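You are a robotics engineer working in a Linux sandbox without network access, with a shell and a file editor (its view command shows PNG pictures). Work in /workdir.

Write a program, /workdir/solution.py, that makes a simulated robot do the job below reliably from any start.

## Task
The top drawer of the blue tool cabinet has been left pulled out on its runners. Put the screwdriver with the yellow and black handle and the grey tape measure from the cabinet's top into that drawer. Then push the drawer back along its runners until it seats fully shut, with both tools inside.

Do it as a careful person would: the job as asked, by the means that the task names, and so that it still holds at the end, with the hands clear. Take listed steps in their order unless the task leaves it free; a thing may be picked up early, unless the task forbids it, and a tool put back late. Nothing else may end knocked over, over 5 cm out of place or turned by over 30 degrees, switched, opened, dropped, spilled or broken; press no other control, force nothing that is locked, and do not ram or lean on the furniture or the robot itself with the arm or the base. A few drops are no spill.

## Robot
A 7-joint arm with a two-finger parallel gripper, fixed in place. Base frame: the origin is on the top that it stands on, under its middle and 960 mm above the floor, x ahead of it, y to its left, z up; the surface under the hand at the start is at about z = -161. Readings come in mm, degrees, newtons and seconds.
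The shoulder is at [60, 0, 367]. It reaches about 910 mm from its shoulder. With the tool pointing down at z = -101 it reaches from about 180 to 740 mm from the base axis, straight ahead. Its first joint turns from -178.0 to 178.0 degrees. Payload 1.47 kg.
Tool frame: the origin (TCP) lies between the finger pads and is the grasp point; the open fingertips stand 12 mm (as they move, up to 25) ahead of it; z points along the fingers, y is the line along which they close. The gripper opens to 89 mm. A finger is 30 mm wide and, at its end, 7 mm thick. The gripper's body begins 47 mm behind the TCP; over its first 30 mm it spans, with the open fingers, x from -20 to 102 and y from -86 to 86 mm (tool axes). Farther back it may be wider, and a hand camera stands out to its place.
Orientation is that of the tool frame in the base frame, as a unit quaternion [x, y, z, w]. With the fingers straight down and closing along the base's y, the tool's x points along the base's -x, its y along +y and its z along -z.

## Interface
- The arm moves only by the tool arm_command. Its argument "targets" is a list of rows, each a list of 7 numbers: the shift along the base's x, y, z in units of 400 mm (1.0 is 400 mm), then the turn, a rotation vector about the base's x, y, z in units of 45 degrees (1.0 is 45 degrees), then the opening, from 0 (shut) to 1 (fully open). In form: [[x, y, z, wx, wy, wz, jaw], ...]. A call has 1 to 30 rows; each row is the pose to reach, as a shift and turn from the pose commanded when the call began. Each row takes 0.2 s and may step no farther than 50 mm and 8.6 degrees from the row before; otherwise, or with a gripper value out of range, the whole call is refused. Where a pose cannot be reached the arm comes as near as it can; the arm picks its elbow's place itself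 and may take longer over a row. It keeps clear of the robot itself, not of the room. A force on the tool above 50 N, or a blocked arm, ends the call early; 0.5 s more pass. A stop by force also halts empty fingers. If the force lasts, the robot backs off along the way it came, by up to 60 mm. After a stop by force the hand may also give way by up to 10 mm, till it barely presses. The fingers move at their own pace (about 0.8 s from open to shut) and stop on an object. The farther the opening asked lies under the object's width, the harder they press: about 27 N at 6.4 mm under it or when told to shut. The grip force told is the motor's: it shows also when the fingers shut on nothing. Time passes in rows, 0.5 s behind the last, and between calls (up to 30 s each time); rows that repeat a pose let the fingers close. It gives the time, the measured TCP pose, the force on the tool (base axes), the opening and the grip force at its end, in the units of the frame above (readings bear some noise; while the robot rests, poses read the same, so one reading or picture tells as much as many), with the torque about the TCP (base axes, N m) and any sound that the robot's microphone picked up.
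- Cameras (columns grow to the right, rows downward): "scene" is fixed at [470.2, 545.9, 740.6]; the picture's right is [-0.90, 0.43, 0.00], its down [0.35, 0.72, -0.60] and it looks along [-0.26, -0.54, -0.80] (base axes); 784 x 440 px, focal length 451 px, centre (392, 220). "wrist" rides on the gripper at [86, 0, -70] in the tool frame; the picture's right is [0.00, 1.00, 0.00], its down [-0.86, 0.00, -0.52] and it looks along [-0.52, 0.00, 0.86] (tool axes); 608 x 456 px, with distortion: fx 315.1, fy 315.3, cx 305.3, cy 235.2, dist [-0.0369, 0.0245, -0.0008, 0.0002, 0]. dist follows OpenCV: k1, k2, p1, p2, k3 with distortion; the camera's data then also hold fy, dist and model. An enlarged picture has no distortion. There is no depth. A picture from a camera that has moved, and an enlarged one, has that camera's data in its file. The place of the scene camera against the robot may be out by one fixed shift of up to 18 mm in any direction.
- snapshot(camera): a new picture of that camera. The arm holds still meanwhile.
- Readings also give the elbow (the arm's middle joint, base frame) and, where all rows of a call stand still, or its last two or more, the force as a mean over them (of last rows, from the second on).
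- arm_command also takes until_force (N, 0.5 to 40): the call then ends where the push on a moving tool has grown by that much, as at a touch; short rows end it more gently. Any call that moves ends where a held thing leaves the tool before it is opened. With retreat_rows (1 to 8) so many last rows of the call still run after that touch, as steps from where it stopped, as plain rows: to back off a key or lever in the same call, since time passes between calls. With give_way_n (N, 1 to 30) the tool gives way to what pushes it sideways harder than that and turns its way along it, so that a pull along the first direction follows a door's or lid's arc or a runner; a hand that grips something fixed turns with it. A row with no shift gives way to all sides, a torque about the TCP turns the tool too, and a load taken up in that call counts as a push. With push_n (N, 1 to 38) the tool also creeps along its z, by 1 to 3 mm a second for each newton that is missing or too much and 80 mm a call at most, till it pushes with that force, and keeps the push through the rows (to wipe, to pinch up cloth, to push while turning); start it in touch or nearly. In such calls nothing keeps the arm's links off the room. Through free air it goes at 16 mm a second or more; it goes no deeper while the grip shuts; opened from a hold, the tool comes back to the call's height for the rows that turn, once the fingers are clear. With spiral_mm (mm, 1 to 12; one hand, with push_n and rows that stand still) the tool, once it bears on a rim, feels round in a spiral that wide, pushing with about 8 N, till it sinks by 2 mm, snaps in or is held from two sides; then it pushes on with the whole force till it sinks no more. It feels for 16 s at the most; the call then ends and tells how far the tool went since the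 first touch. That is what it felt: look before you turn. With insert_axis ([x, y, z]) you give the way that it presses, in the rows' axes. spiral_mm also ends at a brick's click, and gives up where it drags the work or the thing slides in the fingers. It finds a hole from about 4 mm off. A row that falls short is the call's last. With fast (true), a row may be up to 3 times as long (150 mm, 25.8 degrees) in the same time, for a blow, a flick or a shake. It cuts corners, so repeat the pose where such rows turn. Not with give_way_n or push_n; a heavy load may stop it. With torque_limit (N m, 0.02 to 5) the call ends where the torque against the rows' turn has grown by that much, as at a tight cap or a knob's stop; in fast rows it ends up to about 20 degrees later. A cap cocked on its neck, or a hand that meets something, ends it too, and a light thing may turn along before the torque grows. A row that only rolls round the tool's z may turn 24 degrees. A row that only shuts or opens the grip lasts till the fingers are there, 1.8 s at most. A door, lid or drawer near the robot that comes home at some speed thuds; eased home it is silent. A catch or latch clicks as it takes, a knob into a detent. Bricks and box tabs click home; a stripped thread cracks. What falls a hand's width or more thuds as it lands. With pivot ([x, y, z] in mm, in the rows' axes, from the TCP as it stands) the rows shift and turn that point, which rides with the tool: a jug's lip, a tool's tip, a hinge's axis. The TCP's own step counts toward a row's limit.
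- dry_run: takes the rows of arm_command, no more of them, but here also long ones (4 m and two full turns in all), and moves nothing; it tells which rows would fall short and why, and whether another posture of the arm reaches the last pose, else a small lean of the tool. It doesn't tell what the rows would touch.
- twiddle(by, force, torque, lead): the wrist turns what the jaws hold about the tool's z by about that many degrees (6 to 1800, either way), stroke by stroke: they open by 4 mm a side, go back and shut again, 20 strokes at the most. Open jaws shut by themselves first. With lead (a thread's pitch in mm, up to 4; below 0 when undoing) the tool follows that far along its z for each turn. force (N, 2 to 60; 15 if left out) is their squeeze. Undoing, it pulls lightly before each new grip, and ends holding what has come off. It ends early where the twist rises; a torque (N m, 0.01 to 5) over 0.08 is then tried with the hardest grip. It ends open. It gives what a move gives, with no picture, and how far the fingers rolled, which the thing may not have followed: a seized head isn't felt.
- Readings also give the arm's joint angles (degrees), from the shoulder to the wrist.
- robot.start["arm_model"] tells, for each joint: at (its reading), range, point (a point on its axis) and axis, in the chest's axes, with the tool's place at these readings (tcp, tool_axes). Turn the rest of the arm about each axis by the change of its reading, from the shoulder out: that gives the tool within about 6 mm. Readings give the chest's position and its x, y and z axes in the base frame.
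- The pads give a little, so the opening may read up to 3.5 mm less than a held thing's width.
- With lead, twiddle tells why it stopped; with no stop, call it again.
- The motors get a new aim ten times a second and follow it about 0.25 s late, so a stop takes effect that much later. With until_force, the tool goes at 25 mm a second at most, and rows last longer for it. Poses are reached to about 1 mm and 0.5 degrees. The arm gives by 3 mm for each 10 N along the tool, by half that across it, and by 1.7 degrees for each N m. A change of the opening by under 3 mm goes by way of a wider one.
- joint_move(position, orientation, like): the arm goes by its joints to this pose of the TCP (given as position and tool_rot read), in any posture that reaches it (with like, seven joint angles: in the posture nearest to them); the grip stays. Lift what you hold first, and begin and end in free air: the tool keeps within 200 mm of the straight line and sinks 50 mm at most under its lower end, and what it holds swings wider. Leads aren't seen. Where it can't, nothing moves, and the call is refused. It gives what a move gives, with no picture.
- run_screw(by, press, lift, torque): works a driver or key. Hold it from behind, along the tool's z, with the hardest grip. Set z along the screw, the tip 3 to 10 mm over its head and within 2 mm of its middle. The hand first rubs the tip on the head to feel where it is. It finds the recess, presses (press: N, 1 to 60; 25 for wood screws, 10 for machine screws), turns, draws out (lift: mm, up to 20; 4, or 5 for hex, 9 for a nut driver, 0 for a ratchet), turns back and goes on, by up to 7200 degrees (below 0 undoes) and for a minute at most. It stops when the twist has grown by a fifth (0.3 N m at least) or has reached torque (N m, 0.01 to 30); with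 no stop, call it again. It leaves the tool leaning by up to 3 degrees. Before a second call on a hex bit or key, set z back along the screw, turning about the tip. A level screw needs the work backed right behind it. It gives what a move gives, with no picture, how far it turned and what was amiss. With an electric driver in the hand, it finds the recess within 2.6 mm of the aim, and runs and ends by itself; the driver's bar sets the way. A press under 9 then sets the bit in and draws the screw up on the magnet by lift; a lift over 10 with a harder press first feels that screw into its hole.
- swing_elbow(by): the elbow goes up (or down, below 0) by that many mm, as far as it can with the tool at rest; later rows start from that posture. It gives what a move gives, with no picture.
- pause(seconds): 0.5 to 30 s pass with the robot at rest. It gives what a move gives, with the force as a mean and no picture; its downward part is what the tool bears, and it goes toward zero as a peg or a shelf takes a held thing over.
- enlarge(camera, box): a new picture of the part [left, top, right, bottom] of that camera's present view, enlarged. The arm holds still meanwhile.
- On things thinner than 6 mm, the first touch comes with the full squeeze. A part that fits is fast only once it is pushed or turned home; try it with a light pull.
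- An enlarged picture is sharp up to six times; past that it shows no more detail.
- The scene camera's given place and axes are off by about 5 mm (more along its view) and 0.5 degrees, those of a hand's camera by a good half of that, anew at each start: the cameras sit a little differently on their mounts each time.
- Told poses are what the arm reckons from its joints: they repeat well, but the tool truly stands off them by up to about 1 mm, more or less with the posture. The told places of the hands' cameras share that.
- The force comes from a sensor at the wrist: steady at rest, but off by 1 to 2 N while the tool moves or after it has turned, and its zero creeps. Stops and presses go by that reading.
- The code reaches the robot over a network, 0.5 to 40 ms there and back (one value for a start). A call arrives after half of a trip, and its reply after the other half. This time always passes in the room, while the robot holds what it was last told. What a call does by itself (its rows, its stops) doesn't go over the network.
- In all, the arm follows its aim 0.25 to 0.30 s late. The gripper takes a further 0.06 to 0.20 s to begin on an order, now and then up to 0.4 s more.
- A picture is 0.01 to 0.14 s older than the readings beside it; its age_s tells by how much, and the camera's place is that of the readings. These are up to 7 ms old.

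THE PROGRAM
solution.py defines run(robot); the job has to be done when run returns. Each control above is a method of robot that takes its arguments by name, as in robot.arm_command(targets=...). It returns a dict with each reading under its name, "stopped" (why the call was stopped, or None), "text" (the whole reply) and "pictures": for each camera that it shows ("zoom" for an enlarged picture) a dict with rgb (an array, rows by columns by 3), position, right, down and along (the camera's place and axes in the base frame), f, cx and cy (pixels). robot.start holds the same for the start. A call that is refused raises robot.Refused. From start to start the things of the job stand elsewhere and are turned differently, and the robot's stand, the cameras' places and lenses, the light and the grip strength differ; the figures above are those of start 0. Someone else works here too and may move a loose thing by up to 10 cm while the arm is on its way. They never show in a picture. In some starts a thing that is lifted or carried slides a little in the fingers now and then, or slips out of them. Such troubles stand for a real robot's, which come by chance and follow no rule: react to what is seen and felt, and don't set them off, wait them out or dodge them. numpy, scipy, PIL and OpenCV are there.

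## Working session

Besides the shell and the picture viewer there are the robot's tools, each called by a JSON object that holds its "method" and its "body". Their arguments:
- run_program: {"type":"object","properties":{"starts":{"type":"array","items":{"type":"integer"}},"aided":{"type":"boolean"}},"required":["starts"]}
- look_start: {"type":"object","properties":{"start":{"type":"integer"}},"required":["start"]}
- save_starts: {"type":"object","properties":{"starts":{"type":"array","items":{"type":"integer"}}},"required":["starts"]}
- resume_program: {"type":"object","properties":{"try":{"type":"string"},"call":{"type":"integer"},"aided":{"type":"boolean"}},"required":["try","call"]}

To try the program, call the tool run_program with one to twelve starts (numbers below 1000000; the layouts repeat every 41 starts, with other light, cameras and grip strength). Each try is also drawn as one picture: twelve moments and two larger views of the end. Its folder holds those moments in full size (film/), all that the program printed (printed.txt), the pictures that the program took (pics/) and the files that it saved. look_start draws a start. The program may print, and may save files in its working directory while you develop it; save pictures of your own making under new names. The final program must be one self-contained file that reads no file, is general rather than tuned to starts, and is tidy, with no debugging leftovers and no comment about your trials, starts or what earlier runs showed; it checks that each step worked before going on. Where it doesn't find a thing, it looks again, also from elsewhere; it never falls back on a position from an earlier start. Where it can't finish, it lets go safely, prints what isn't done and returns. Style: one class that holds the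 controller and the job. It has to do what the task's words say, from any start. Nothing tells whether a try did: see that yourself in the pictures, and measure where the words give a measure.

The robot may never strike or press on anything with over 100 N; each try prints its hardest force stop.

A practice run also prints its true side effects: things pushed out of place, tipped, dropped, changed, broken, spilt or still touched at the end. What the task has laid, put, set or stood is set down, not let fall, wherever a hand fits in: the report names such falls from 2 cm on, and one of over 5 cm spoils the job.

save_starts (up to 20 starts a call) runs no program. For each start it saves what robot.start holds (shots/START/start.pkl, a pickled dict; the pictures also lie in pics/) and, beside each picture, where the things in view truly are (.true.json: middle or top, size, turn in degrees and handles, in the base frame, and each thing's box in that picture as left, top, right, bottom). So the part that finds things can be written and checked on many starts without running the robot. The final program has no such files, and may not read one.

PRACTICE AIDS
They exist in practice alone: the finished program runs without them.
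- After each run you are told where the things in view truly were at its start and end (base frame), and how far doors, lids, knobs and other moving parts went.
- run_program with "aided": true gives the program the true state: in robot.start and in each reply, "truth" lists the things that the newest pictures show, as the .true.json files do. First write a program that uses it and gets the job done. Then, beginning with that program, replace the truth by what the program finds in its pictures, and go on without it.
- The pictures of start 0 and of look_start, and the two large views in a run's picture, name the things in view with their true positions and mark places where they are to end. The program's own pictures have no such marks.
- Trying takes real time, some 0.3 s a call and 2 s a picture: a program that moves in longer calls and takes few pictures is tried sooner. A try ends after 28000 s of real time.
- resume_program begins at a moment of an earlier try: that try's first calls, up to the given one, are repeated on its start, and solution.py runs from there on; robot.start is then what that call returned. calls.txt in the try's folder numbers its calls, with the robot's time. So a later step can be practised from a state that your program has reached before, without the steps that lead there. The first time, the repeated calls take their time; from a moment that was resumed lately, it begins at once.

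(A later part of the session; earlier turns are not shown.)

View /workdir/v/m0.png

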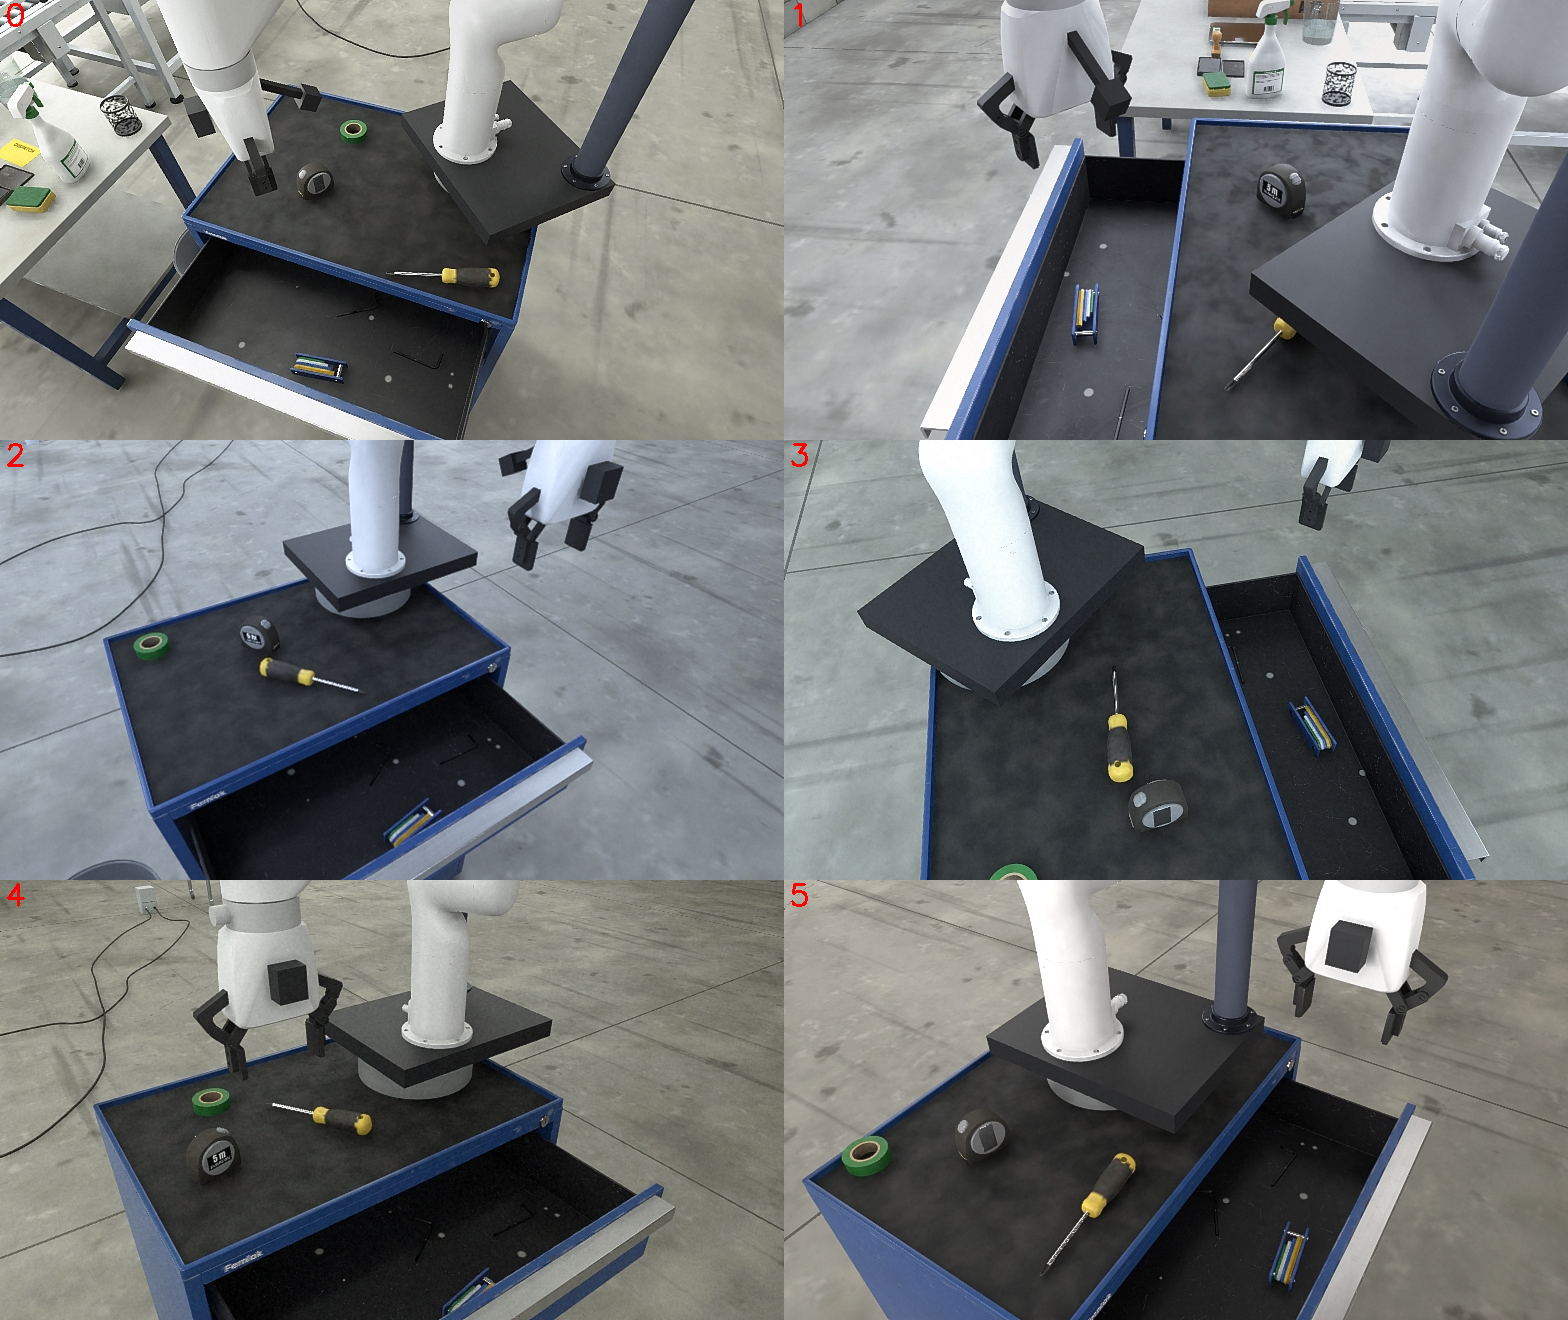

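View /workdir/v/m6.png

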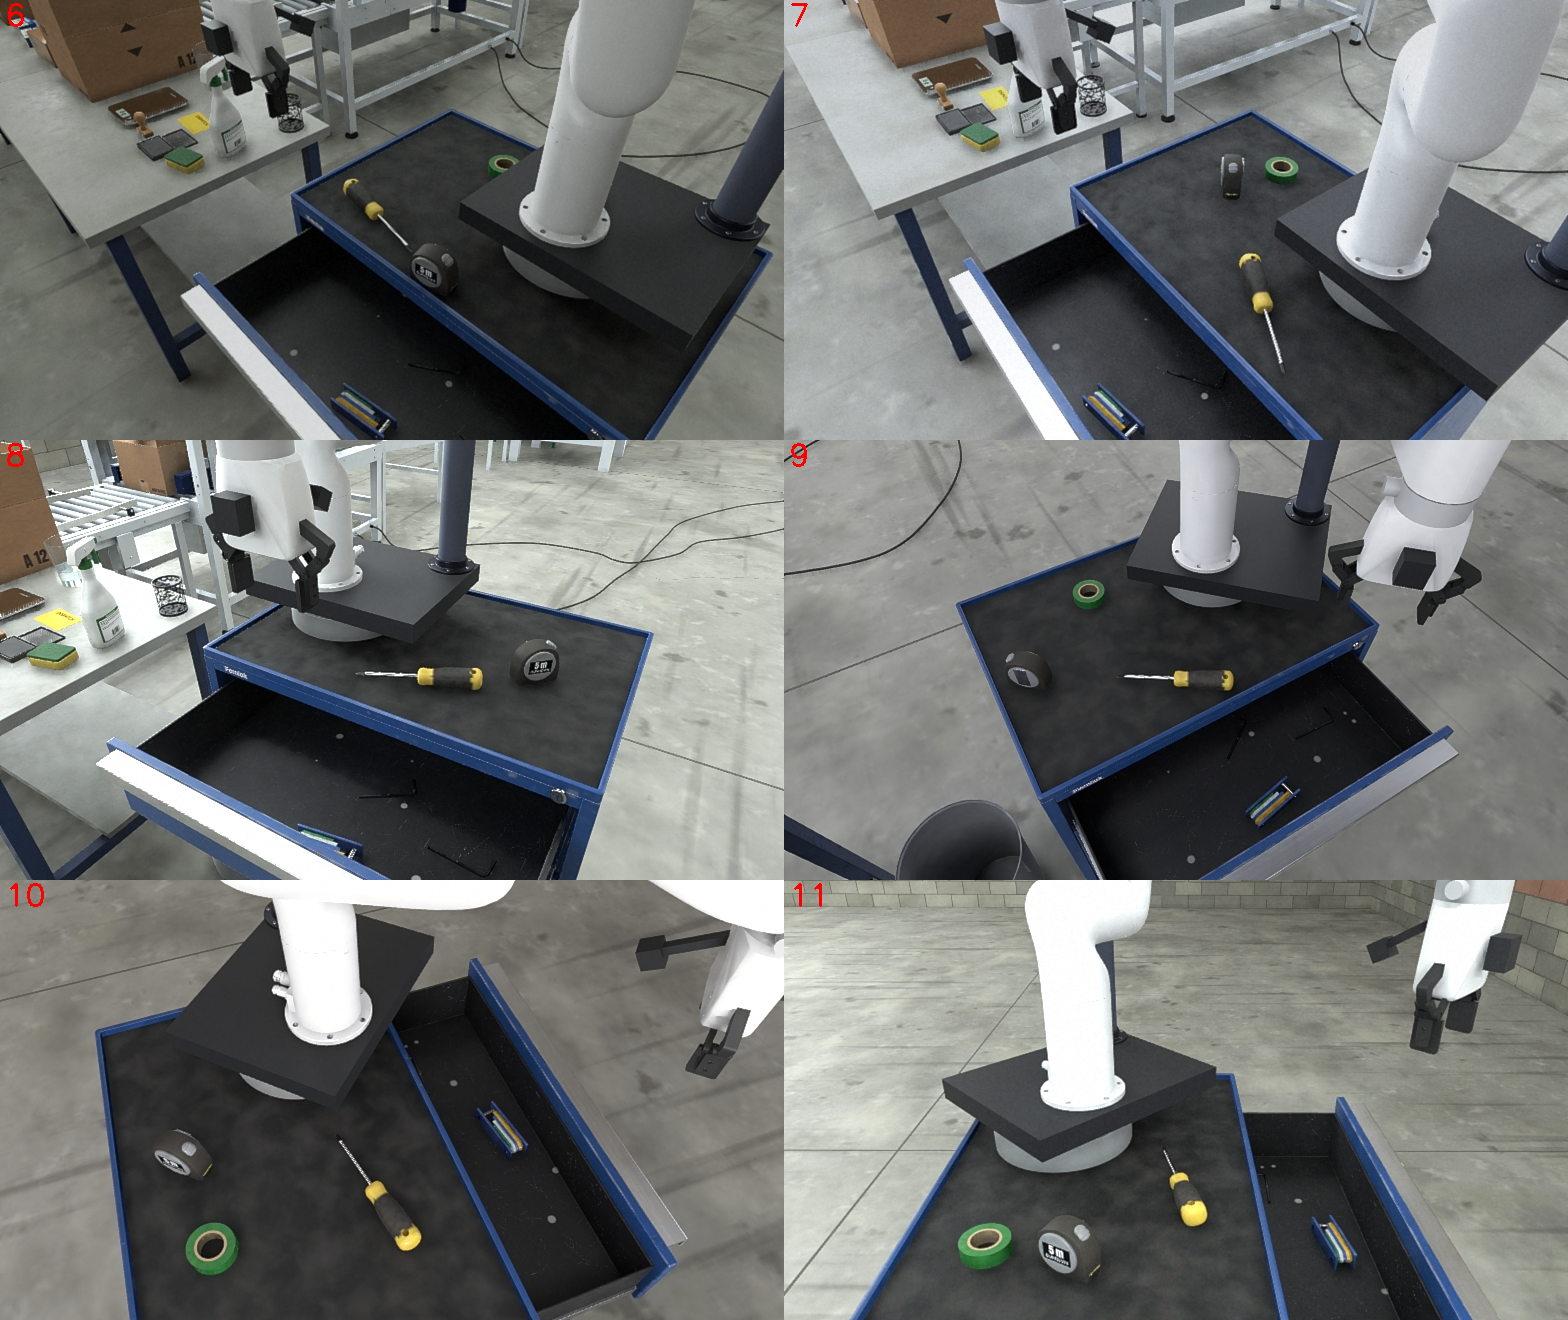

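View /workdir/v/m12.png

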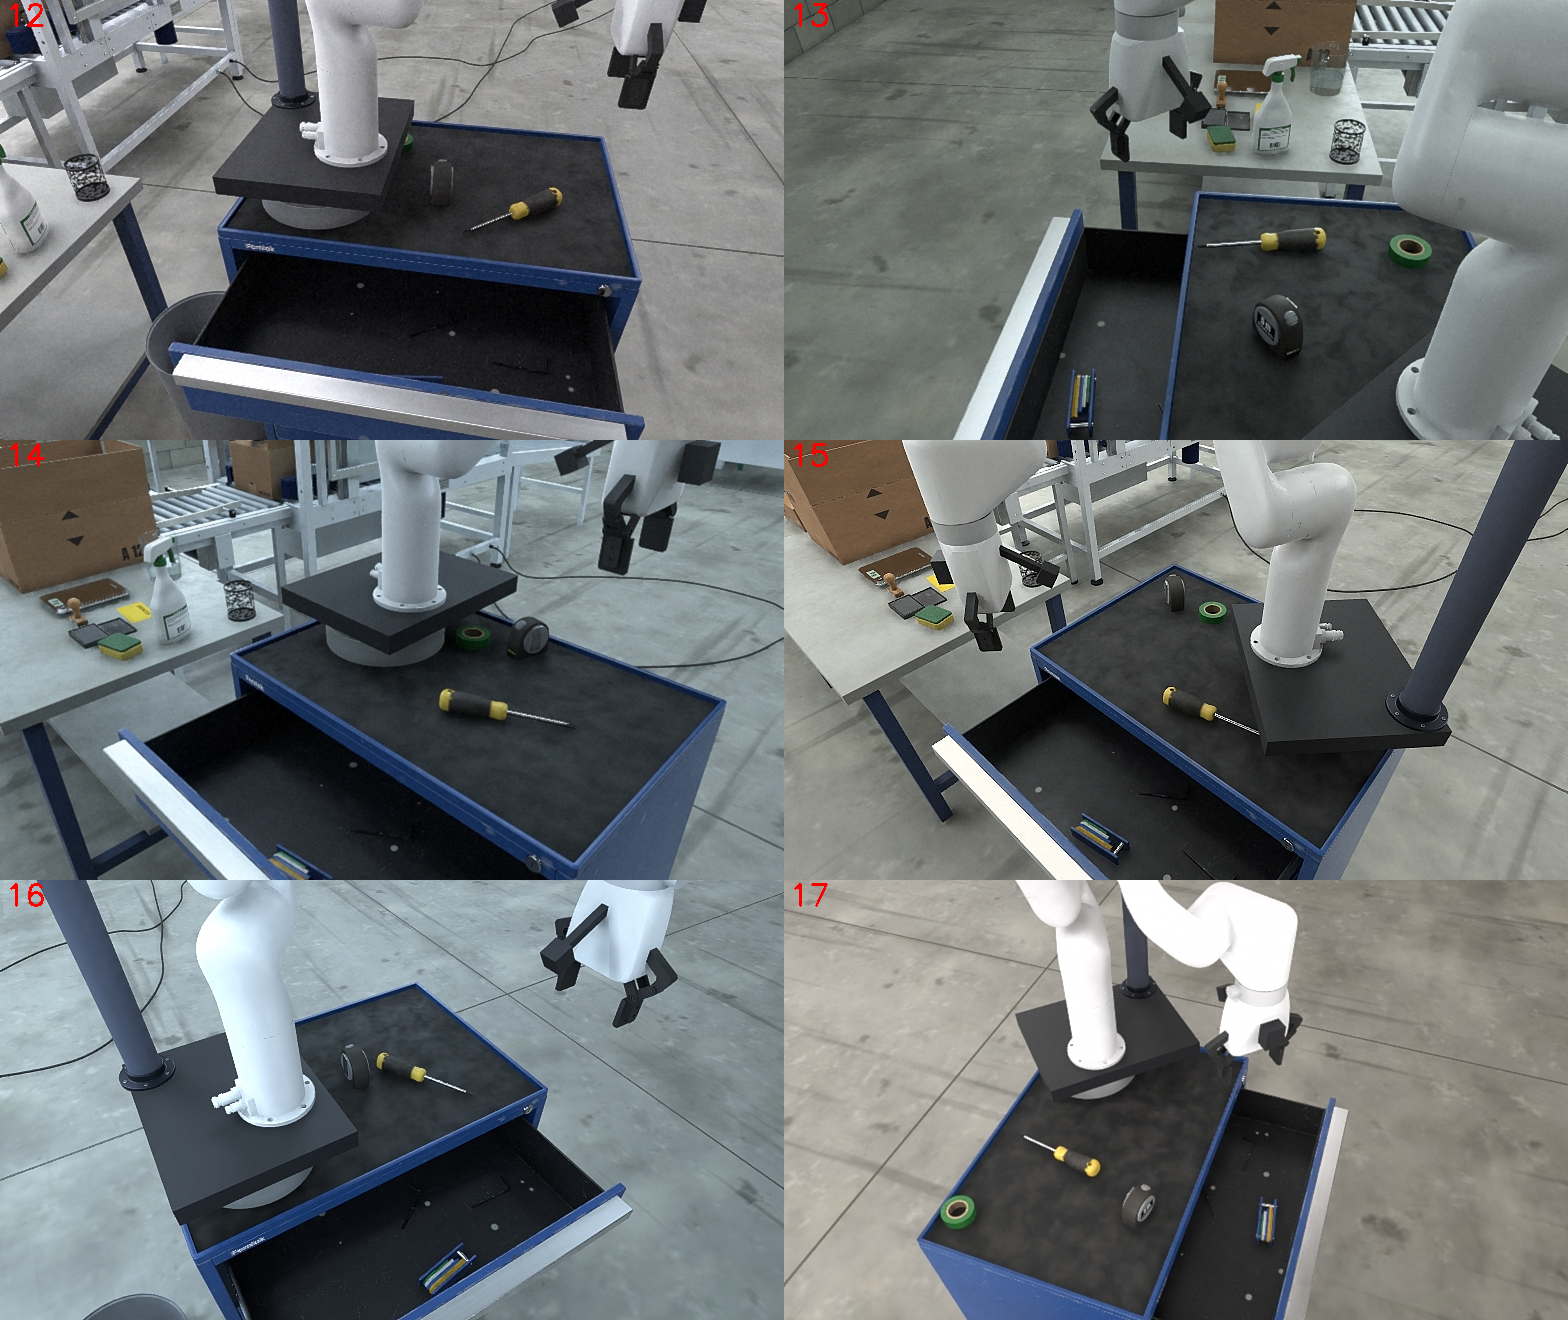

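View /workdir/v/m18.png

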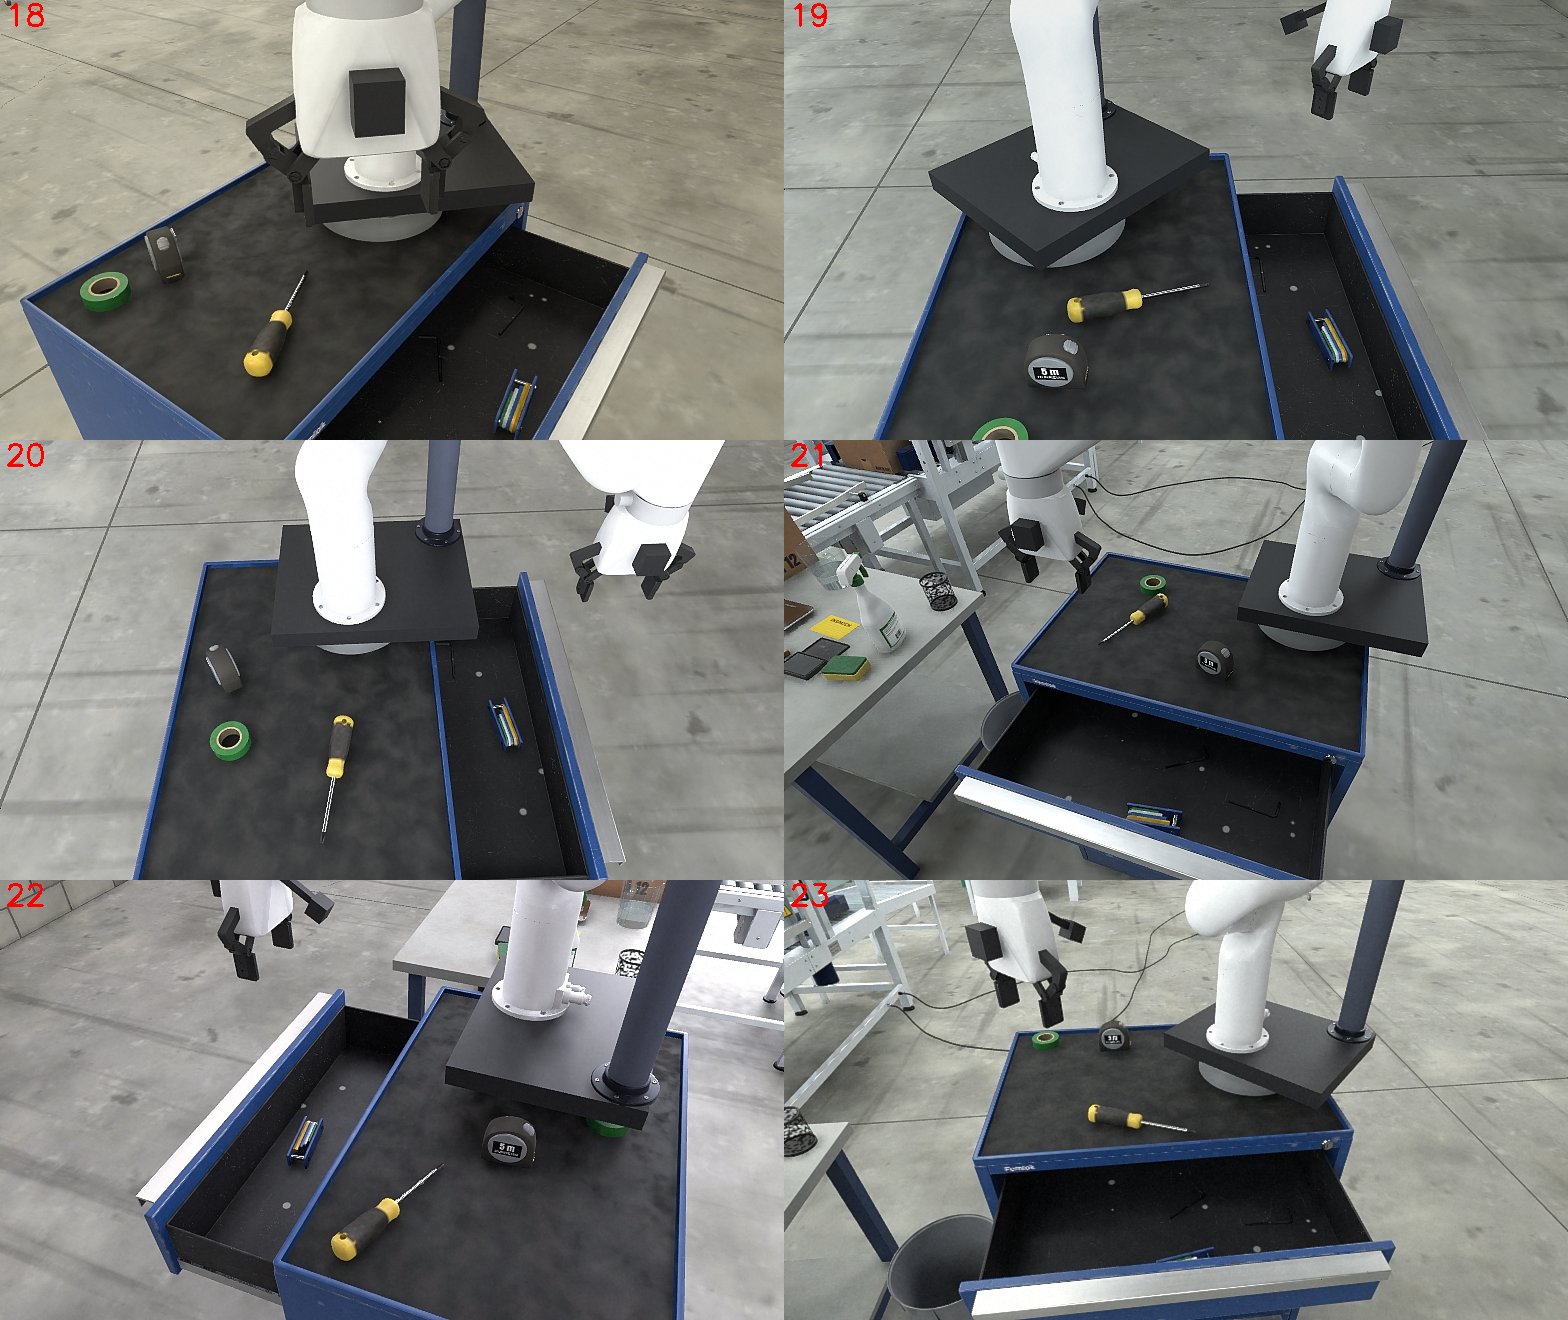

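View /workdir/v/m24.png

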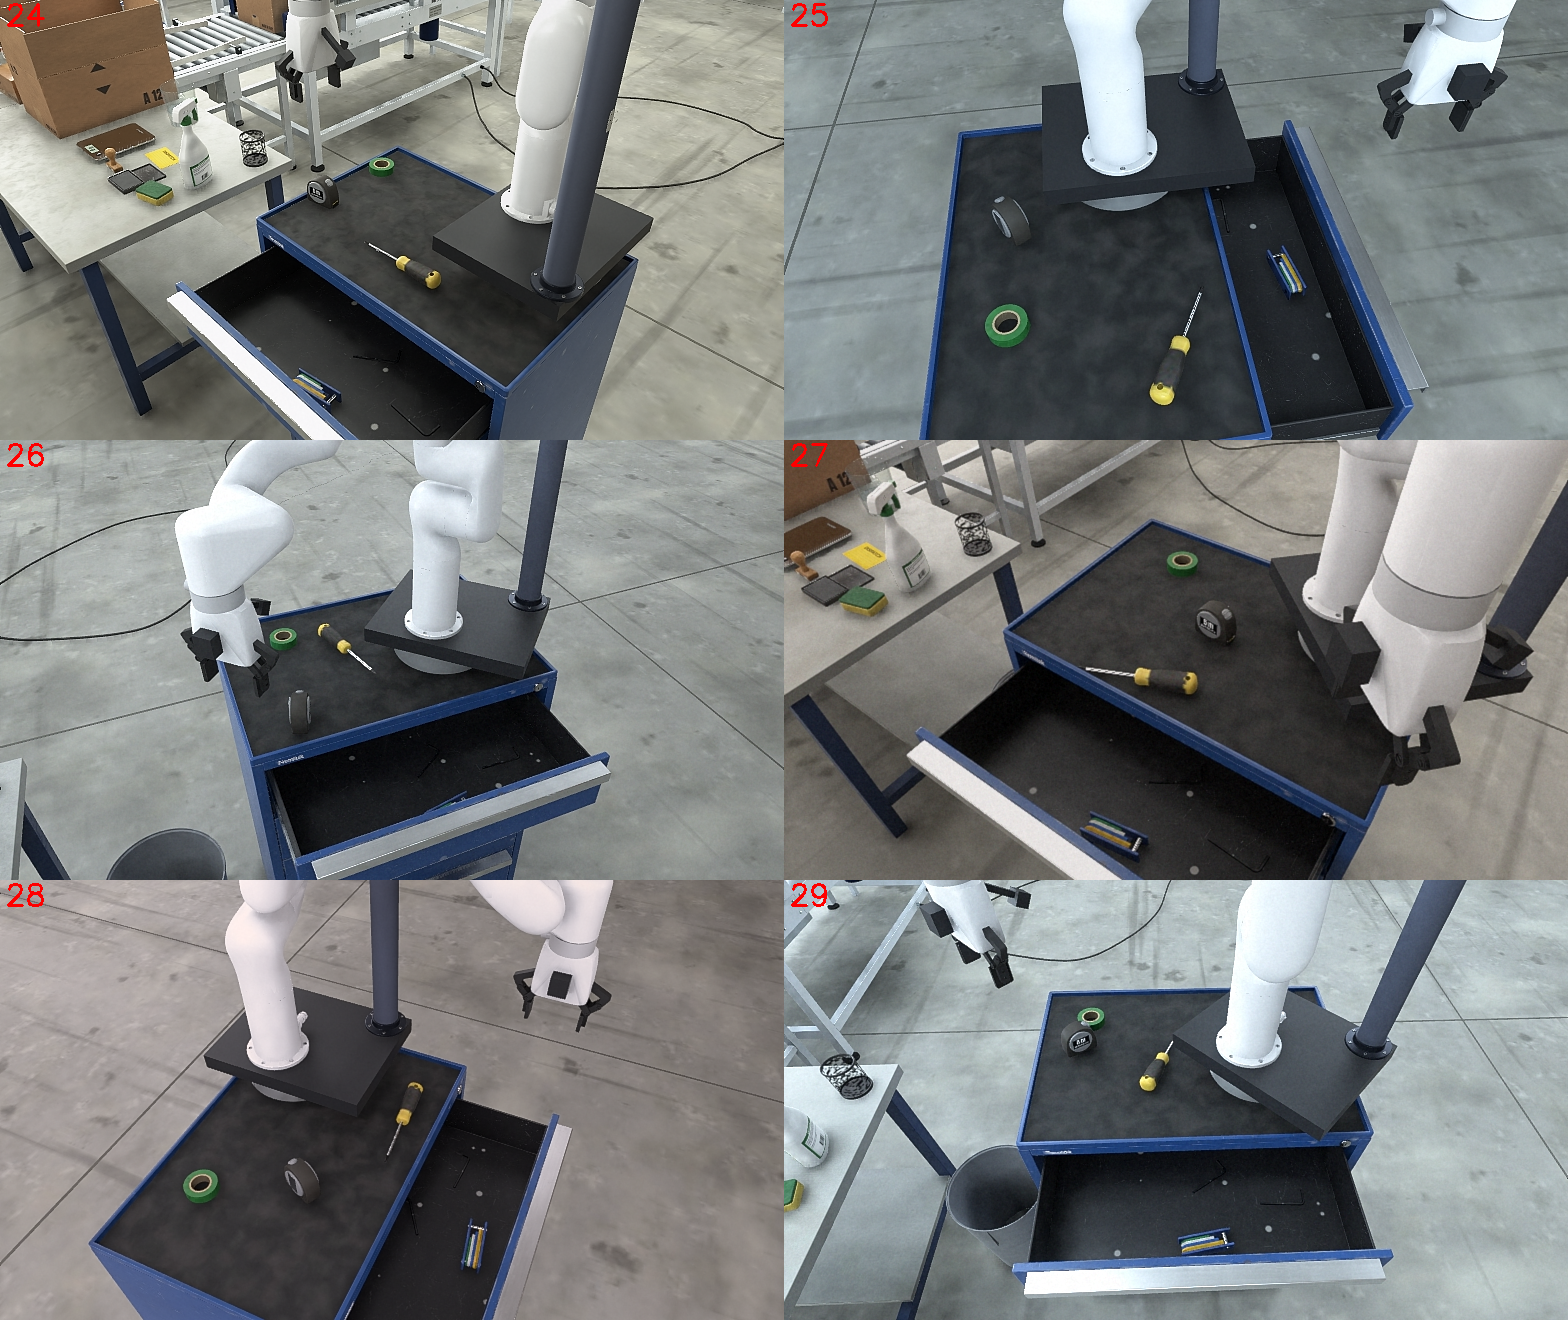

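{"method": "look_start", "body": {"start": 40}}

```text
time: 0.0
position: [460.0, -50.8, 291.8]
tool_rot: [-0.001, 1.0, 0.0, 0.0]
force: [0.0, 0.0, 0.0]
wrist_torque: [0.0, 0.0, 0.0]
finger_gap: 88.8
grip_force: 0.1
joint angles: [-94.8, -51.8, 71.8, 130.0, 49.7, 77.9, 133.2]
elbow: [128.0, 215.1, 561.2]
chest position: [-0.0, -0.0, 367.1]
chest axes: [[1.0, 0.0004, 0.0], [-0.0004, 1.0, 0.0], [0.0, 0.0, 1.0]]
pictures: runs/003_start40/pics/000_scene.png, runs/003_start40/pics/000_wrist.png
```

```bash
cd /workdir; cat > lib.py <<'E'
import json,pickle,numpy as np,cv2
def load(i):
    s=pickle.load(open(f'shots/{i}/start.pkl','rb'))
    t={}
    for c in ('scene','wrist'):
        for th in json.load(open(f'shots/{i}/pics/000_{c}.true.json'))['things']:
            t.setdefault(th['name'],th)
    return s,t
def loadpic(path):
    p=json.load(open(path.replace('.png','.json')))
    p={k:(np.array(v) if isinstance(v,list) else v) for k,v in p.items()}
    p['rgb']=cv2.imread(path)[...,::-1].copy()
    return p
def proj(p,X):
    X=np.asarray(X,float)-p['position']
    z=X@p['along']; x=X@p['right']/z; y=X@p['down']/z
    if 'dist' in p:
        k1,k2,p1,p2,k3=p['dist']; r=x*x+y*y; g=1+k1*r+k2*r*r+k3*r**3
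        x,y=x*g+2*p1*x*y+p2*(r+2*x*x), y*g+p1*(r+2*y*y)+2*p2*x*y
    return np.stack([p['f']*x+p['cx'],p.get('fy',p['f'])*y+p['cy']],-1)
def ray(p,uv):
    uv=np.asarray(uv,float).reshape(-1,1,2)
    K=np.array([[p['f'],0,p['cx']],[0,p.get('fy',p['f']),p['cy']],[0,0,1]])
    n=cv2.undistortPoints(uv,K,np.array(p.get('dist',np.zeros(5)),float)).reshape(-1,2)
    return n[:,:1]*p['right']+n[:,1:]*p['down']+p['along']
def onz(p,uv,z):
    r=ray(p,uv); return p['position']+r*((z-p['position'][2])/r[:,2:])
def ortho(p,o,ex,ey,xs,ys,z):
    X=np.zeros((len(ys),len(xs),3)); X[...,:2]=np.array(o[:2])+xs[None,:,None]*np.array(ex[:2])+ys[:,None,None]*np.array(ey[:2]); X[...,2]=z
    m=proj(p,X).astype(np.float32)
    return cv2.remap(p['rgb'],m[...,0],m[...,1],cv2.INTER_LINEAR)
def tri(ps,uvs):
    A=np.zeros((3,3));b=np.zeros(3)
    for p,uv in zip(ps,uvs):
        r=ray(p,uv)[0];r/=np.linalg.norm(r);M=np.eye(3)-np.outer(r,r);A+=M;b+=M@p['position']
    return np.linalg.solve(A,b)
E
python3 - <<'E'
from lib import *
P=lambda i:load(i)[0]['pictures']['scene']
print('plate top corners')
for i,uvs in {0:[(400,118),(511,80),(615,185),(490,235)],20:[(283,85),(465,78),(478,187),(272,189)],25:[(258,85),(447,72),(470,167),(258,177)],29:[(388,158),(540,252),(615,163)],19:[(146,173),(247,250),(425,149)]}.items():
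    print(i,onz(P(i),uvs,100).round(0)[:,:2].tolist())
print('pole',onz(P(0),[(587,173)],105),onz(P(20),[(438,91)],105),onz(P(25),[(418,79)],105))
print('cabinet corners')
for i,uvs in {0:[(182,217),(517,322)],2:[(105,199),(152,374),(510,211)],9:[(173,165),(258,362),(594,186)],29:[(266,112),(234,264),(588,260),(537,108)],23:[(232,152),(189,275),(569,250)],4:[(94,225),(183,392),(560,213)]}.items():
    s,t=load(i); d=t['top tool cabinet drawer']; a=np.array(d['axis']);a/=np.linalg.norm(a); l=np.array([-a[1],a[0],0]); h=np.array(d['handles'][0])-220*a
    X=onz(P(i),uvs,6)-h
    print(i,np.stack([X@a,X@l],1).round(0).tolist())
for i in range(40):
    s,t=load(i); d=t['top tool cabinet drawer']; a=np.array(d['axis']);a/=np.linalg.norm(a); l=np.array([-a[1],a[0],0]); h=np.array(d['handles'][0])-220*a
    out=[]
    for n in ('cross screwdriver','tape measure','insulating tape'):
        if n in t:
            c=np.array(t[n]['centre'])-h; out.append((round(c@a),round(c@l)))
    print(i,'base in cab',round(-h@a),round(-h@l),round(np.degrees(np.arctan2(a[1],a[0]))),out,s['joint angles'])
E
```

```text
plate top corners
0 [[132.0, -121.0], [-156.0, -129.0], [-149.0, 222.0], [126.0, 218.0]]
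20 [[-155.0, -118.0], [-158.0, 247.0], [127.0, 232.0], [114.0, -119.0]]
25 [[-167.0, -129.0], [-153.0, 241.0], [113.0, 224.0], [83.0, -130.0]]
29 [[136.0, -134.0], [131.0, 214.0], [-163.0, 212.0]]
19 [[-147.0, -117.0], [119.0, -120.0], [126.0, 235.0]]
pole [[-116.93780925  178.28984021  105.        ]] [[-115.74873714  187.44544432  105.        ]] [[-132.83593928  178.71074984  105.        ]]
cabinet corners
0 [[-43.0, -335.0], [-43.0, 350.0]]
2 [[-511.0, -340.0], [-41.0, -339.0], [-39.0, 336.0]]
9 [[-499.0, -331.0], [-32.0, -329.0], [-43.0, 357.0]]
29 [[-517.0, -347.0], [-49.0, -344.0], [-30.0, 338.0], [-505.0, 357.0]]
23 [[-510.0, -347.0], [-60.0, -347.0], [-50.0, 336.0]]
4 [[-513.0, -355.0], [-46.0, -353.0], [-69.0, 343.0]]
0 base in cab -382 200 45 [(-81, 193), (-199, -117), (-382, -108)] [85.9, -30.7, -72.4, 134.2, -34.1, 60.7, -145.6]
1 base in cab -382 100 45 [(-173, 160), (-183, -99)] [42.5, -1.3, 6.2, 138.0, 0.2, 43.3, -131.5]
2 base in cab -382 200 0 [(-157, -32), (-311, -76)] [84.7, -39.1, -68.8, 130.2, -38.5, 70.9, -144.2]
3 base in cab -382 200 45 [(-223, -1), (-193, -158)] [33.3, -0.6, 6.3, 130.3, 0.1, 50.3, -140.5]
4 base in cab -282 200 0 [(-240, -43), (-202, -232), (-382, -169)] [-69.9, -4.1, 3.1, 138.0, 0.3, 46.1, 112.9]
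5 base in cab -282 100 90 [(-115, -174), (-324, -154)] [82.1, -11.6, 6.1, 136.7, 1.5, 54.9, -92.7]
6 base in cab -282 100 0 [(-105, -173), (-65, -8)] [-58.1, 6.1, -2.5, 126.2, 0.5, 47.8, 119.1]
7 base in cab -332 150 0 [(-119, 88), (-278, -167)] [-46.1, 4.5, -2.7, 122.2, 0.3, 53.3, 131.0]
8 base in cab -282 -200 0 [(-142, 28), (-248, 186)] [60.7, -23.7, -35.1, 152.8, -18.0, 48.3, -139.8]
9 base in cab -332 150 45 [(-121, -58), (-249, -274)] [44.7, -17.5, 7.3, 147.1, 2.9, 50.2, -130.1]
10 base in cab -182 200 45 [(-163, -86), (-393, 42)] [-72.5, 42.1, 87.2, 119.8, -46.9, 66.6, -143.2]
11 base in cab -332 100 45 [(-148, -42), (-276, -214)] [3.4, 7.5, 24.5, 121.4, -4.0, 51.7, -149.8]
12 base in cab -182 -200 -90 [(-168, 147), (-213, 18)] [-103.2, -54.2, 71.6, 129.3, 51.3, 80.1, 125.0]
13 base in cab -382 200 45 [(-149, -202), (-168, -9)] [-68.8, 40.6, 81.0, 121.8, -47.3, 60.8, -142.7]
14 base in cab -282 -200 -90 [(-224, 115), (-417, 23)] [-98.1, -53.6, 70.1, 128.4, 49.9, 81.0, 130.1]
15 base in cab -332 150 45 [(-140, 70), (-363, -225)] [-65.5, 37.8, 78.1, 122.4, -45.1, 57.9, -142.5]
16 base in cab -182 -200 -90 [(-185, 155), (-264, 44)] [-37.9, -3.4, 3.1, 123.9, 0.2, 59.5, 145.1]
17 base in cab -382 200 45 [(-337, -68), (-122, -141)] [74.5, -19.9, -47.4, 132.1, -16.4, 62.7, -143.6]
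18 base in cab -233 150 45 [(-171, -156), (-389, -172)] [-100.3, -48.0, 71.3, 125.1, 45.8, 79.1, 131.9]
19 base in cab -332 150 45 [(-194, -37), (-296, -163)] [41.7, -8.7, 6.2, 143.2, 1.3, 45.4, -133.0]
20 base in cab -182 200 90 [(-212, -154), (-406, 51)] [70.2, 0.7, 5.4, 137.6, -0.1, 41.7, -104.2]
21 base in cab -382 200 0 [(-238, -158), (-156, 50), (-382, -165)] [-52.4, 9.3, -5.3, 123.8, 1.2, 47.2, 121.5]
22 base in cab -282 -200 0 [(-138, 207), (-255, 62)] [26.5, -2.5, 5.4, 138.0, 0.3, 44.5, -148.5]
23 base in cab -282 199 45 [(-100, -49), (-399, -96)] [-105.1, -54.0, 73.8, 130.7, 52.6, 77.8, 123.0]
24 base in cab -382 200 90 [(-146, -6), (-188, -289), (-382, -291)] [23.1, -2.4, 5.9, 123.5, 0.2, 58.9, -151.1]
25 base in cab -182 200 90 [(-127, -181), (-378, 74)] [62.0, 2.2, 5.6, 128.0, -0.3, 49.9, -112.2]
26 base in cab -233 150 45 [(-281, -62), (-105, -221)] [-7.5, 9.7, -16.0, 123.8, 3.7, 46.9, 154.2]
27 base in cab -382 200 45 [(-77, -72), (-245, -21)] [58.8, -8.3, 6.5, 134.9, 1.2, 53.4, -115.5]
28 base in cab -382 200 90 [(-101, 129), (-210, -86)] [103.0, 19.0, 6.0, 110.0, -2.6, 51.2, -69.8]
29 base in cab -233 150 45 [(-254, -57), (-296, -245), (-382, -226)] [-49.2, 1.8, 0.6, 124.7, 0.0, 53.6, 131.4]
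30 base in cab -282 150 45 [(-73, -195), (-211, -142), (-382, -209)] [-52.2, -15.8, 15.0, 142.9, 5.2, 52.7, 139.2]
31 base in cab -382 100 45 [(-150, 88), (-213, -219)] [-83.4, 36.6, 98.8, 121.1, -38.5, 70.2, -147.5]
32 base in cab -382 0 0 [(-164, -23), (-166, -186), (-382, -217)] [-55.5, 5.4, -2.1, 128.8, 0.3, 45.8, 122.3]
33 base in cab -382 200 90 [(-282, -110), (-424, -177)] [75.4, 10.7, 5.6, 107.2, -1.2, 62.1, -98.5]
34 base in cab -282 150 45 [(-136, -119), (-296, -106), (-438, -260)] [-26.0, -1.6, -2.1, 123.2, -0.1, 58.5, 151.9]
35 base in cab -382 200 90 [(-168, -264), (-134, -78)] [63.6, -16.2, 6.4, 144.0, 2.2, 52.0, -111.7]
36 base in cab -382 200 90 [(-160, 28), (-204, -152)] [97.8, -9.3, 6.0, 145.0, 1.4, 44.2, -77.3]
37 base in cab -382 200 0 [(-107, -178), (-198, 107)] [85.3, -35.2, -70.2, 132.0, -36.3, 66.3, -144.3]
38 base in cab -332 50 0 [(-70, -33), (-214, -212)] [-51.4, -13.8, 4.8, 138.1, 1.4, 55.7, 132.5]
39 base in cab -382 100 90 [(-138, -211), (-253, -181), (-382, -165)] [0.9, 10.0, 28.5, 122.7, -6.4, 48.7, -146.7]
```

```bash
cd /workdir; python3 - <<'E'
from lib import *
xs=np.arange(-260,260.);ys=np.arange(-220,330.)
S=[load(i)[0]['pictures']['scene'] for i in range(40)]
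out=[]
for z in (70,85,100):
    st=np.stack([ortho(p,(0,0),(1,0),(0,1),xs,ys,z) for p in S]).astype(np.float32)
    m=np.median(st,0)
    m=(255*(m/255)**0.6).astype(np.uint8).copy()
    for v in range(-200,301,100):
        cv2.line(m,(v+260,0),(v+260,8),(255,0,0));cv2.line(m,(0,v+220),(8,v+220),(255,0,0));cv2.putText(m,str(v),(10,v+220),0,.4,(255,0,0));cv2.putText(m,str(v),(v+260,20),0,.4,(255,0,0))
    out.append(m)
cv2.imwrite('v/a.png',np.hstack(out)[...,::-1])
E
```

```text
(no output)
```

View /workdir/v/a.png

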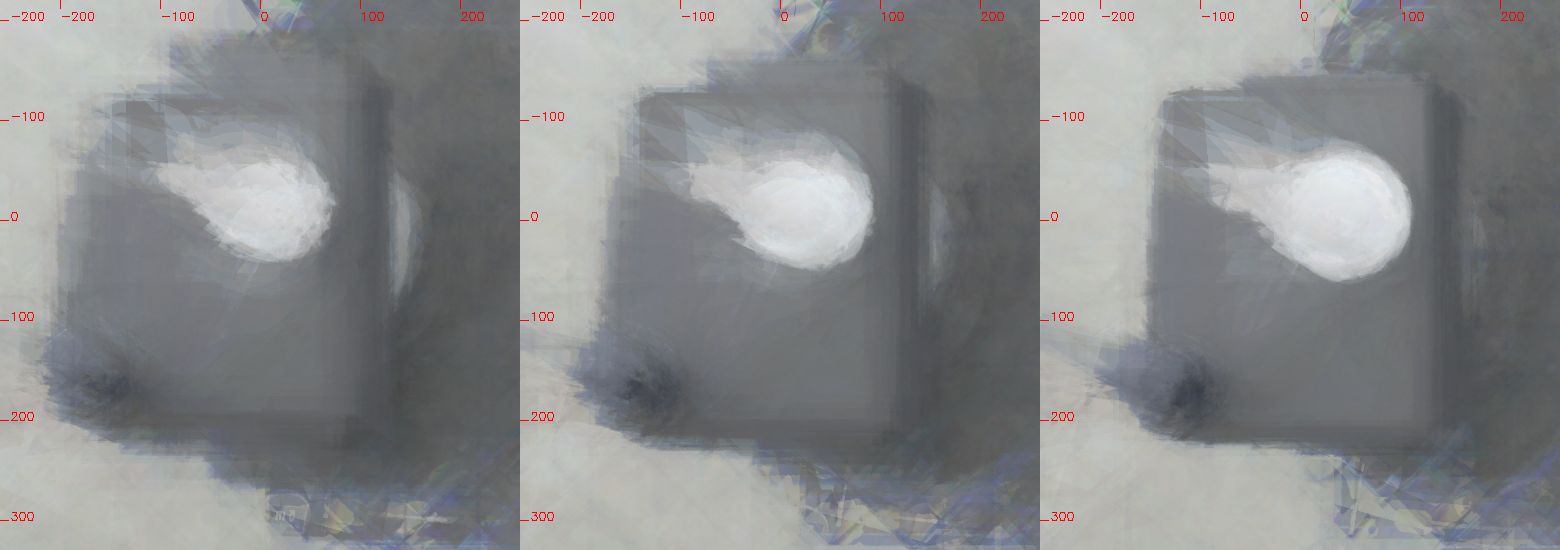

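```bash
cd /workdir; cat > base.py <<'E'
import numpy as np, cv2, pickle
from scipy.spatial.transform import Rotation as Rot
def down(yaw, ):
    """tool x points at heading yaw (deg)"""
    c,s=np.cos(np.radians(yaw)),np.sin(np.radians(yaw))
    x=np.array([c,s,0.]);z=np.array([0,0,-1.]);return np.stack([x,np.cross(z,x),z],1)
class B:
    def __init__(s,robot):
        s.r=robot;s.last=robot.start;s.jaw=1.;s.log=[]
    @property
    def p(s): return np.array(s.last['position'],float)
    @property
    def R(s): return Rot.from_quat(s.last['tool_rot']).as_matrix()
    def rows(s,p,R,jaw=None,step=45,astep=8):
        jaw=s.jaw if jaw is None else jaw
        d=np.array(p,float)-s.p; w=Rot.from_matrix(R@s.R.T).as_rotvec(degrees=True)
        n=int(max(1,np.ceil(np.linalg.norm(d)/step),np.ceil(np.linalg.norm(w)/astep)))
        return [[*(d*k/n/400),*(w*k/n/45),jaw] for k in range(1,n+1)]
    def move(s,p,R=None,jaw=None,step=45,hold=0,**kw):
        R=s.R if R is None else R
        rows=s.rows(p,R,jaw,step); rows+= [rows[-1]]*hold
        if jaw is not None: s.jaw=jaw
        s.last=s.r.arm_command(targets=[[float(v) for v in r] for r in rows],**kw)
        return s.last
    def jm(s,p,R,like):
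        s.last=s.r.joint_move(position=[float(v) for v in p],orientation=[float(v) for v in Rot.from_matrix(R).as_quat()],like=[float(v) for v in like]);return s.last
    def show(s,tag=''):
        l=s.last;print(tag,l['time'],l['position'],l['force'],l['finger_gap'],l['grip_force'],l['joint angles'],l['stopped'])
E
cat base.py > solution.py; cat >> solution.py <<'E'
def run(robot):
    b=B(robot)
    sc=robot.start['pictures']['scene']
    p=np.array([380,-40,170.])
    r=b.jm(p+[0,0,80],down(0),[0,0,0,130,0,50,0]);print(r['text']);print(r.keys())
    out=[]
    v=sc['position']-p; az=np.degrees(np.arctan2(v[1],v[0]))
    el=np.degrees(np.arctan2(v[2],np.hypot(v[0],v[1])))
    def zoom():
        X=b.p-60*b.R[:,2]-sc['position'];u=sc['f']*(X@sc['right'])/(X@sc['along'])+sc['cx'];w=sc['f']*(X@sc['down'])/(X@sc['along'])+sc['cy']
        h=150*sc['f']/np.linalg.norm(X)
        z=robot.enlarge(camera='scene',box=[int(max(0,u-h)),int(max(0,w-h)),int(min(784,u+h)),int(min(440,w+h))])
        out.append((b.last['position'],b.last['tool_rot'],b.last['finger_gap'],z['pictures']['zoom']))
        return z
    # hand square to the line of sight
    a=v/np.linalg.norm(v); h=np.cross([0,0,1],a);h/=np.linalg.norm(h); zt=np.cross(h,a); zt=zt if zt[2]<0 else -zt
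    R1=np.stack([-a,np.cross(zt,-a),zt],1); R2=np.stack([h,np.cross(zt,h),zt],1); R3=np.stack([a,np.cross(zt,a),zt],1)
    r=b.move(p,R3);print(r['text']);print(r['pictures'].keys())
    for jaw in (1,0.6,0.35,0):
        b.move(p,R3,jaw,hold=5);b.show();z=zoom()
    print(z['text'],z['pictures']['zoom']['rgb'].shape)
    for jaw in (0,1):
        b.move(p,R2,jaw,hold=5);b.show();zoom()
    pickle.dump(out,open('hand.pkl','wb'))
    b.move([330,100,200],down(0));b.show()
    for tgt,yaw in [((200,100,15),0),((170,100,15),0),((150,100,15),0),((135,100,15),0),((100,180,15),0),((200,100,15),90),((180,100,15),90)]:
        d=np.array(tgt,float)-b.p;w=Rot.from_matrix(down(yaw)@b.R.T).as_rotvec(degrees=True)
        rows=[[d[0]/400,d[1]/400,0,*(w/45),1.]]+[[d[0]/400,d[1]/400,d[2]/400*k/6,*(w/45),1.] for k in range(1,7)]
        r=robot.dry_run(targets=[[float(v) for v in q] for q in rows]);print(tgt,yaw,{k:v for k,v in r.items() if k!='pictures'})
E
```

```text
(no output)
```

{"method": "run_program", "body": {"starts": [19], "aided": true}}

```text
start 19: the program ran to its end; ended at 21 s after 22 calls; force stops 0; side effects: none; picture: runs/004_start19/film.png
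truly, at the start (base frame, mm): cross screwdriver middle [230.0, -35.0, 15.0], turned 62.0 degrees; top tool cabinet drawer middle [388.0, 176.0, -119.0], slid to 220.0 (shut 0.0, open 375.0); tape measure middle [246.0, -196.0, 33.0], turned 41.0 degrees; hex key set middle [407.0, 214.0, -147.0], turned 144.0 degrees; hex key middle [217.0, 266.0, -159.0], turned 132.0 degrees; hex key middle [287.0, 115.0, -159.0], turned 168.0 degrees
truly, at the end (base frame, mm): cross screwdriver middle [230.0, -35.0, 15.0], turned 62.0 degrees; top tool cabinet drawer middle [388.0, 176.0, -119.0], slid to 220.0 (shut 0.0, open 375.0); tape measure middle [246.0, -196.0, 33.0], turned 41.0 degrees; hex key middle [287.0, 115.0, -159.0], turned 168.0 degrees; hex key set middle [407.0, 214.0, -147.0], turned 144.0 degrees; hex key middle [217.0, 266.0, -159.0], turned 132.0 degrees; insulating tape middle [279.0, -301.0, 10.0], turned 135.0 degrees
truly, parts that move: top tool cabinet drawer slides from 0 (shut) to 375 (open) mm: 220 at the start, 220 to 220 on the way, 220 at the end
'centre': [388.0, 176.0, -119.0], 'handles': [[496.0, 284.0, -48.0]], 'moves': 'slides', 'axis': [0.71, 0.71, 0.0], 'now': 220.0, 'shut_open': [0.0, 375.0]}, {'name': 'tape measure', 'centre': [246.0, -196.0, 33.0], 'size': [72.0, 32.0, 67.0], 'yaw': 41.0, 'tilt': 1, 'foot_top_z': [0.0, 67.0]}, {'name': 'hex key', 'centre': [287.0, 115.0, -159.0], 'size': [95.0, 36.0, 5.0], 'yaw': 168.0, 'tilt': 0, 'foot_top_z': [-161.0, -156.0], 'handles': [[300.0, 128.0, -159.0]]}, {'name': 'hex key set', 'centre': [407.0, 214.0, -147.0], 'size': [105.0, 36.0, 28.0], 'yaw': 144.0, 'tilt': 0, 'foot_top_z': [-161.0, -133.0]}, {'name': 'hex key', 'centre': [217.0, 266.0, -159.0], 'size': [95.0, 36.0, 5.0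], 'yaw': 132.0, 'tilt': 0, 'foot_top_z': [-161.0, -156.0], 'handles': [[234.0, 269.0, -159.0]]}, {'name': 'insulating tape', 'centre': [279.0, -301.0, 10.0], 'size': [62.0, 62.0, 19.0], 'yaw': 135.0, 'tilt': 0, 'foot_top_z': [0.0, 19.0]}]}
(180, 100, 15) 90 {'stopped': None, 'text': 'would fall short: row 2, 3, 4, 5, 6, 7 (row 2: joint 2, 4 at its end (1 is at the shoulder); short by 7.0 mm and 0.0 degrees; no clear posture reaches the last pose from here)', 'would fall short': 'row 2, 3, 4, 5, 6, 7 (row 2: joint 2, 4 at its end (1 is at the shoulder); short by 7.0 mm and 0.0 degrees; no clear posture reaches the last pose from here)', 'truth': [{'name': 'cross screwdriver', 'centre': [230.0, -35.0, 15.0], 'size': [204.0, 34.0, 31.0], 'yaw': 62.0, 'tilt': 0, 'foot_top_z': [0.0, 31.0], 'handles': [[203.0, -85.0, 15.0]]}, {'name': 'top tool cabinet drawer', 'centre': [388.0, 176.0, -119.0], 'handles': [[496.0, 284.0, -48.0]], 'moves': 'slides', 'axis': [0.71, 0.71, 0.0], 'now': 220.0, 'shut_open': [0.0, 375.0]}, {'name': 'tape measure', 'centre': [246.0, -196.0, 33.0], 'size': [72.0, 32.0, 67.0], 'yaw': 41.0, 'tilt': 1, 'foot_top_z': [0.0, 67.0]}, {'name': 'hex key', 'centre': [287.0, 115.0, -159.0], 'size': [95.0, 36.0, 5.0], 'yaw': 168.0, 'tilt': 0, 'foot_top_z': [-161.0, -156.0], 'handles': [[300.0, 128.0, -159.0]]}, {'name': 'hex key set', 'centre': [407.0, 214.0, -147.0], 'size': [105.0, 36.0, 28.0], 'yaw': 144.0, 'tilt': 0, 'foot_top_z': [-161.0, -133.0]}, {'name': 'hex key', 'centre': [217.0, 266.0, -159.0], 'size': [95.0, 36.0, 5.0], 'yaw': 132.0, 'tilt': 0, 'foot_top_z': [-161.0, -156.0], 'handles': [[234.0, 269.0, -159.0]]}, {'name': 'insulating tape', 'centre': [279.0, -301.0, 10.0], 'size': [62.0, 62.0, 19.0], 'yaw': 135.0, 'tilt': 0, 'foot_top_z': [0.0, 19.0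]}]}
```

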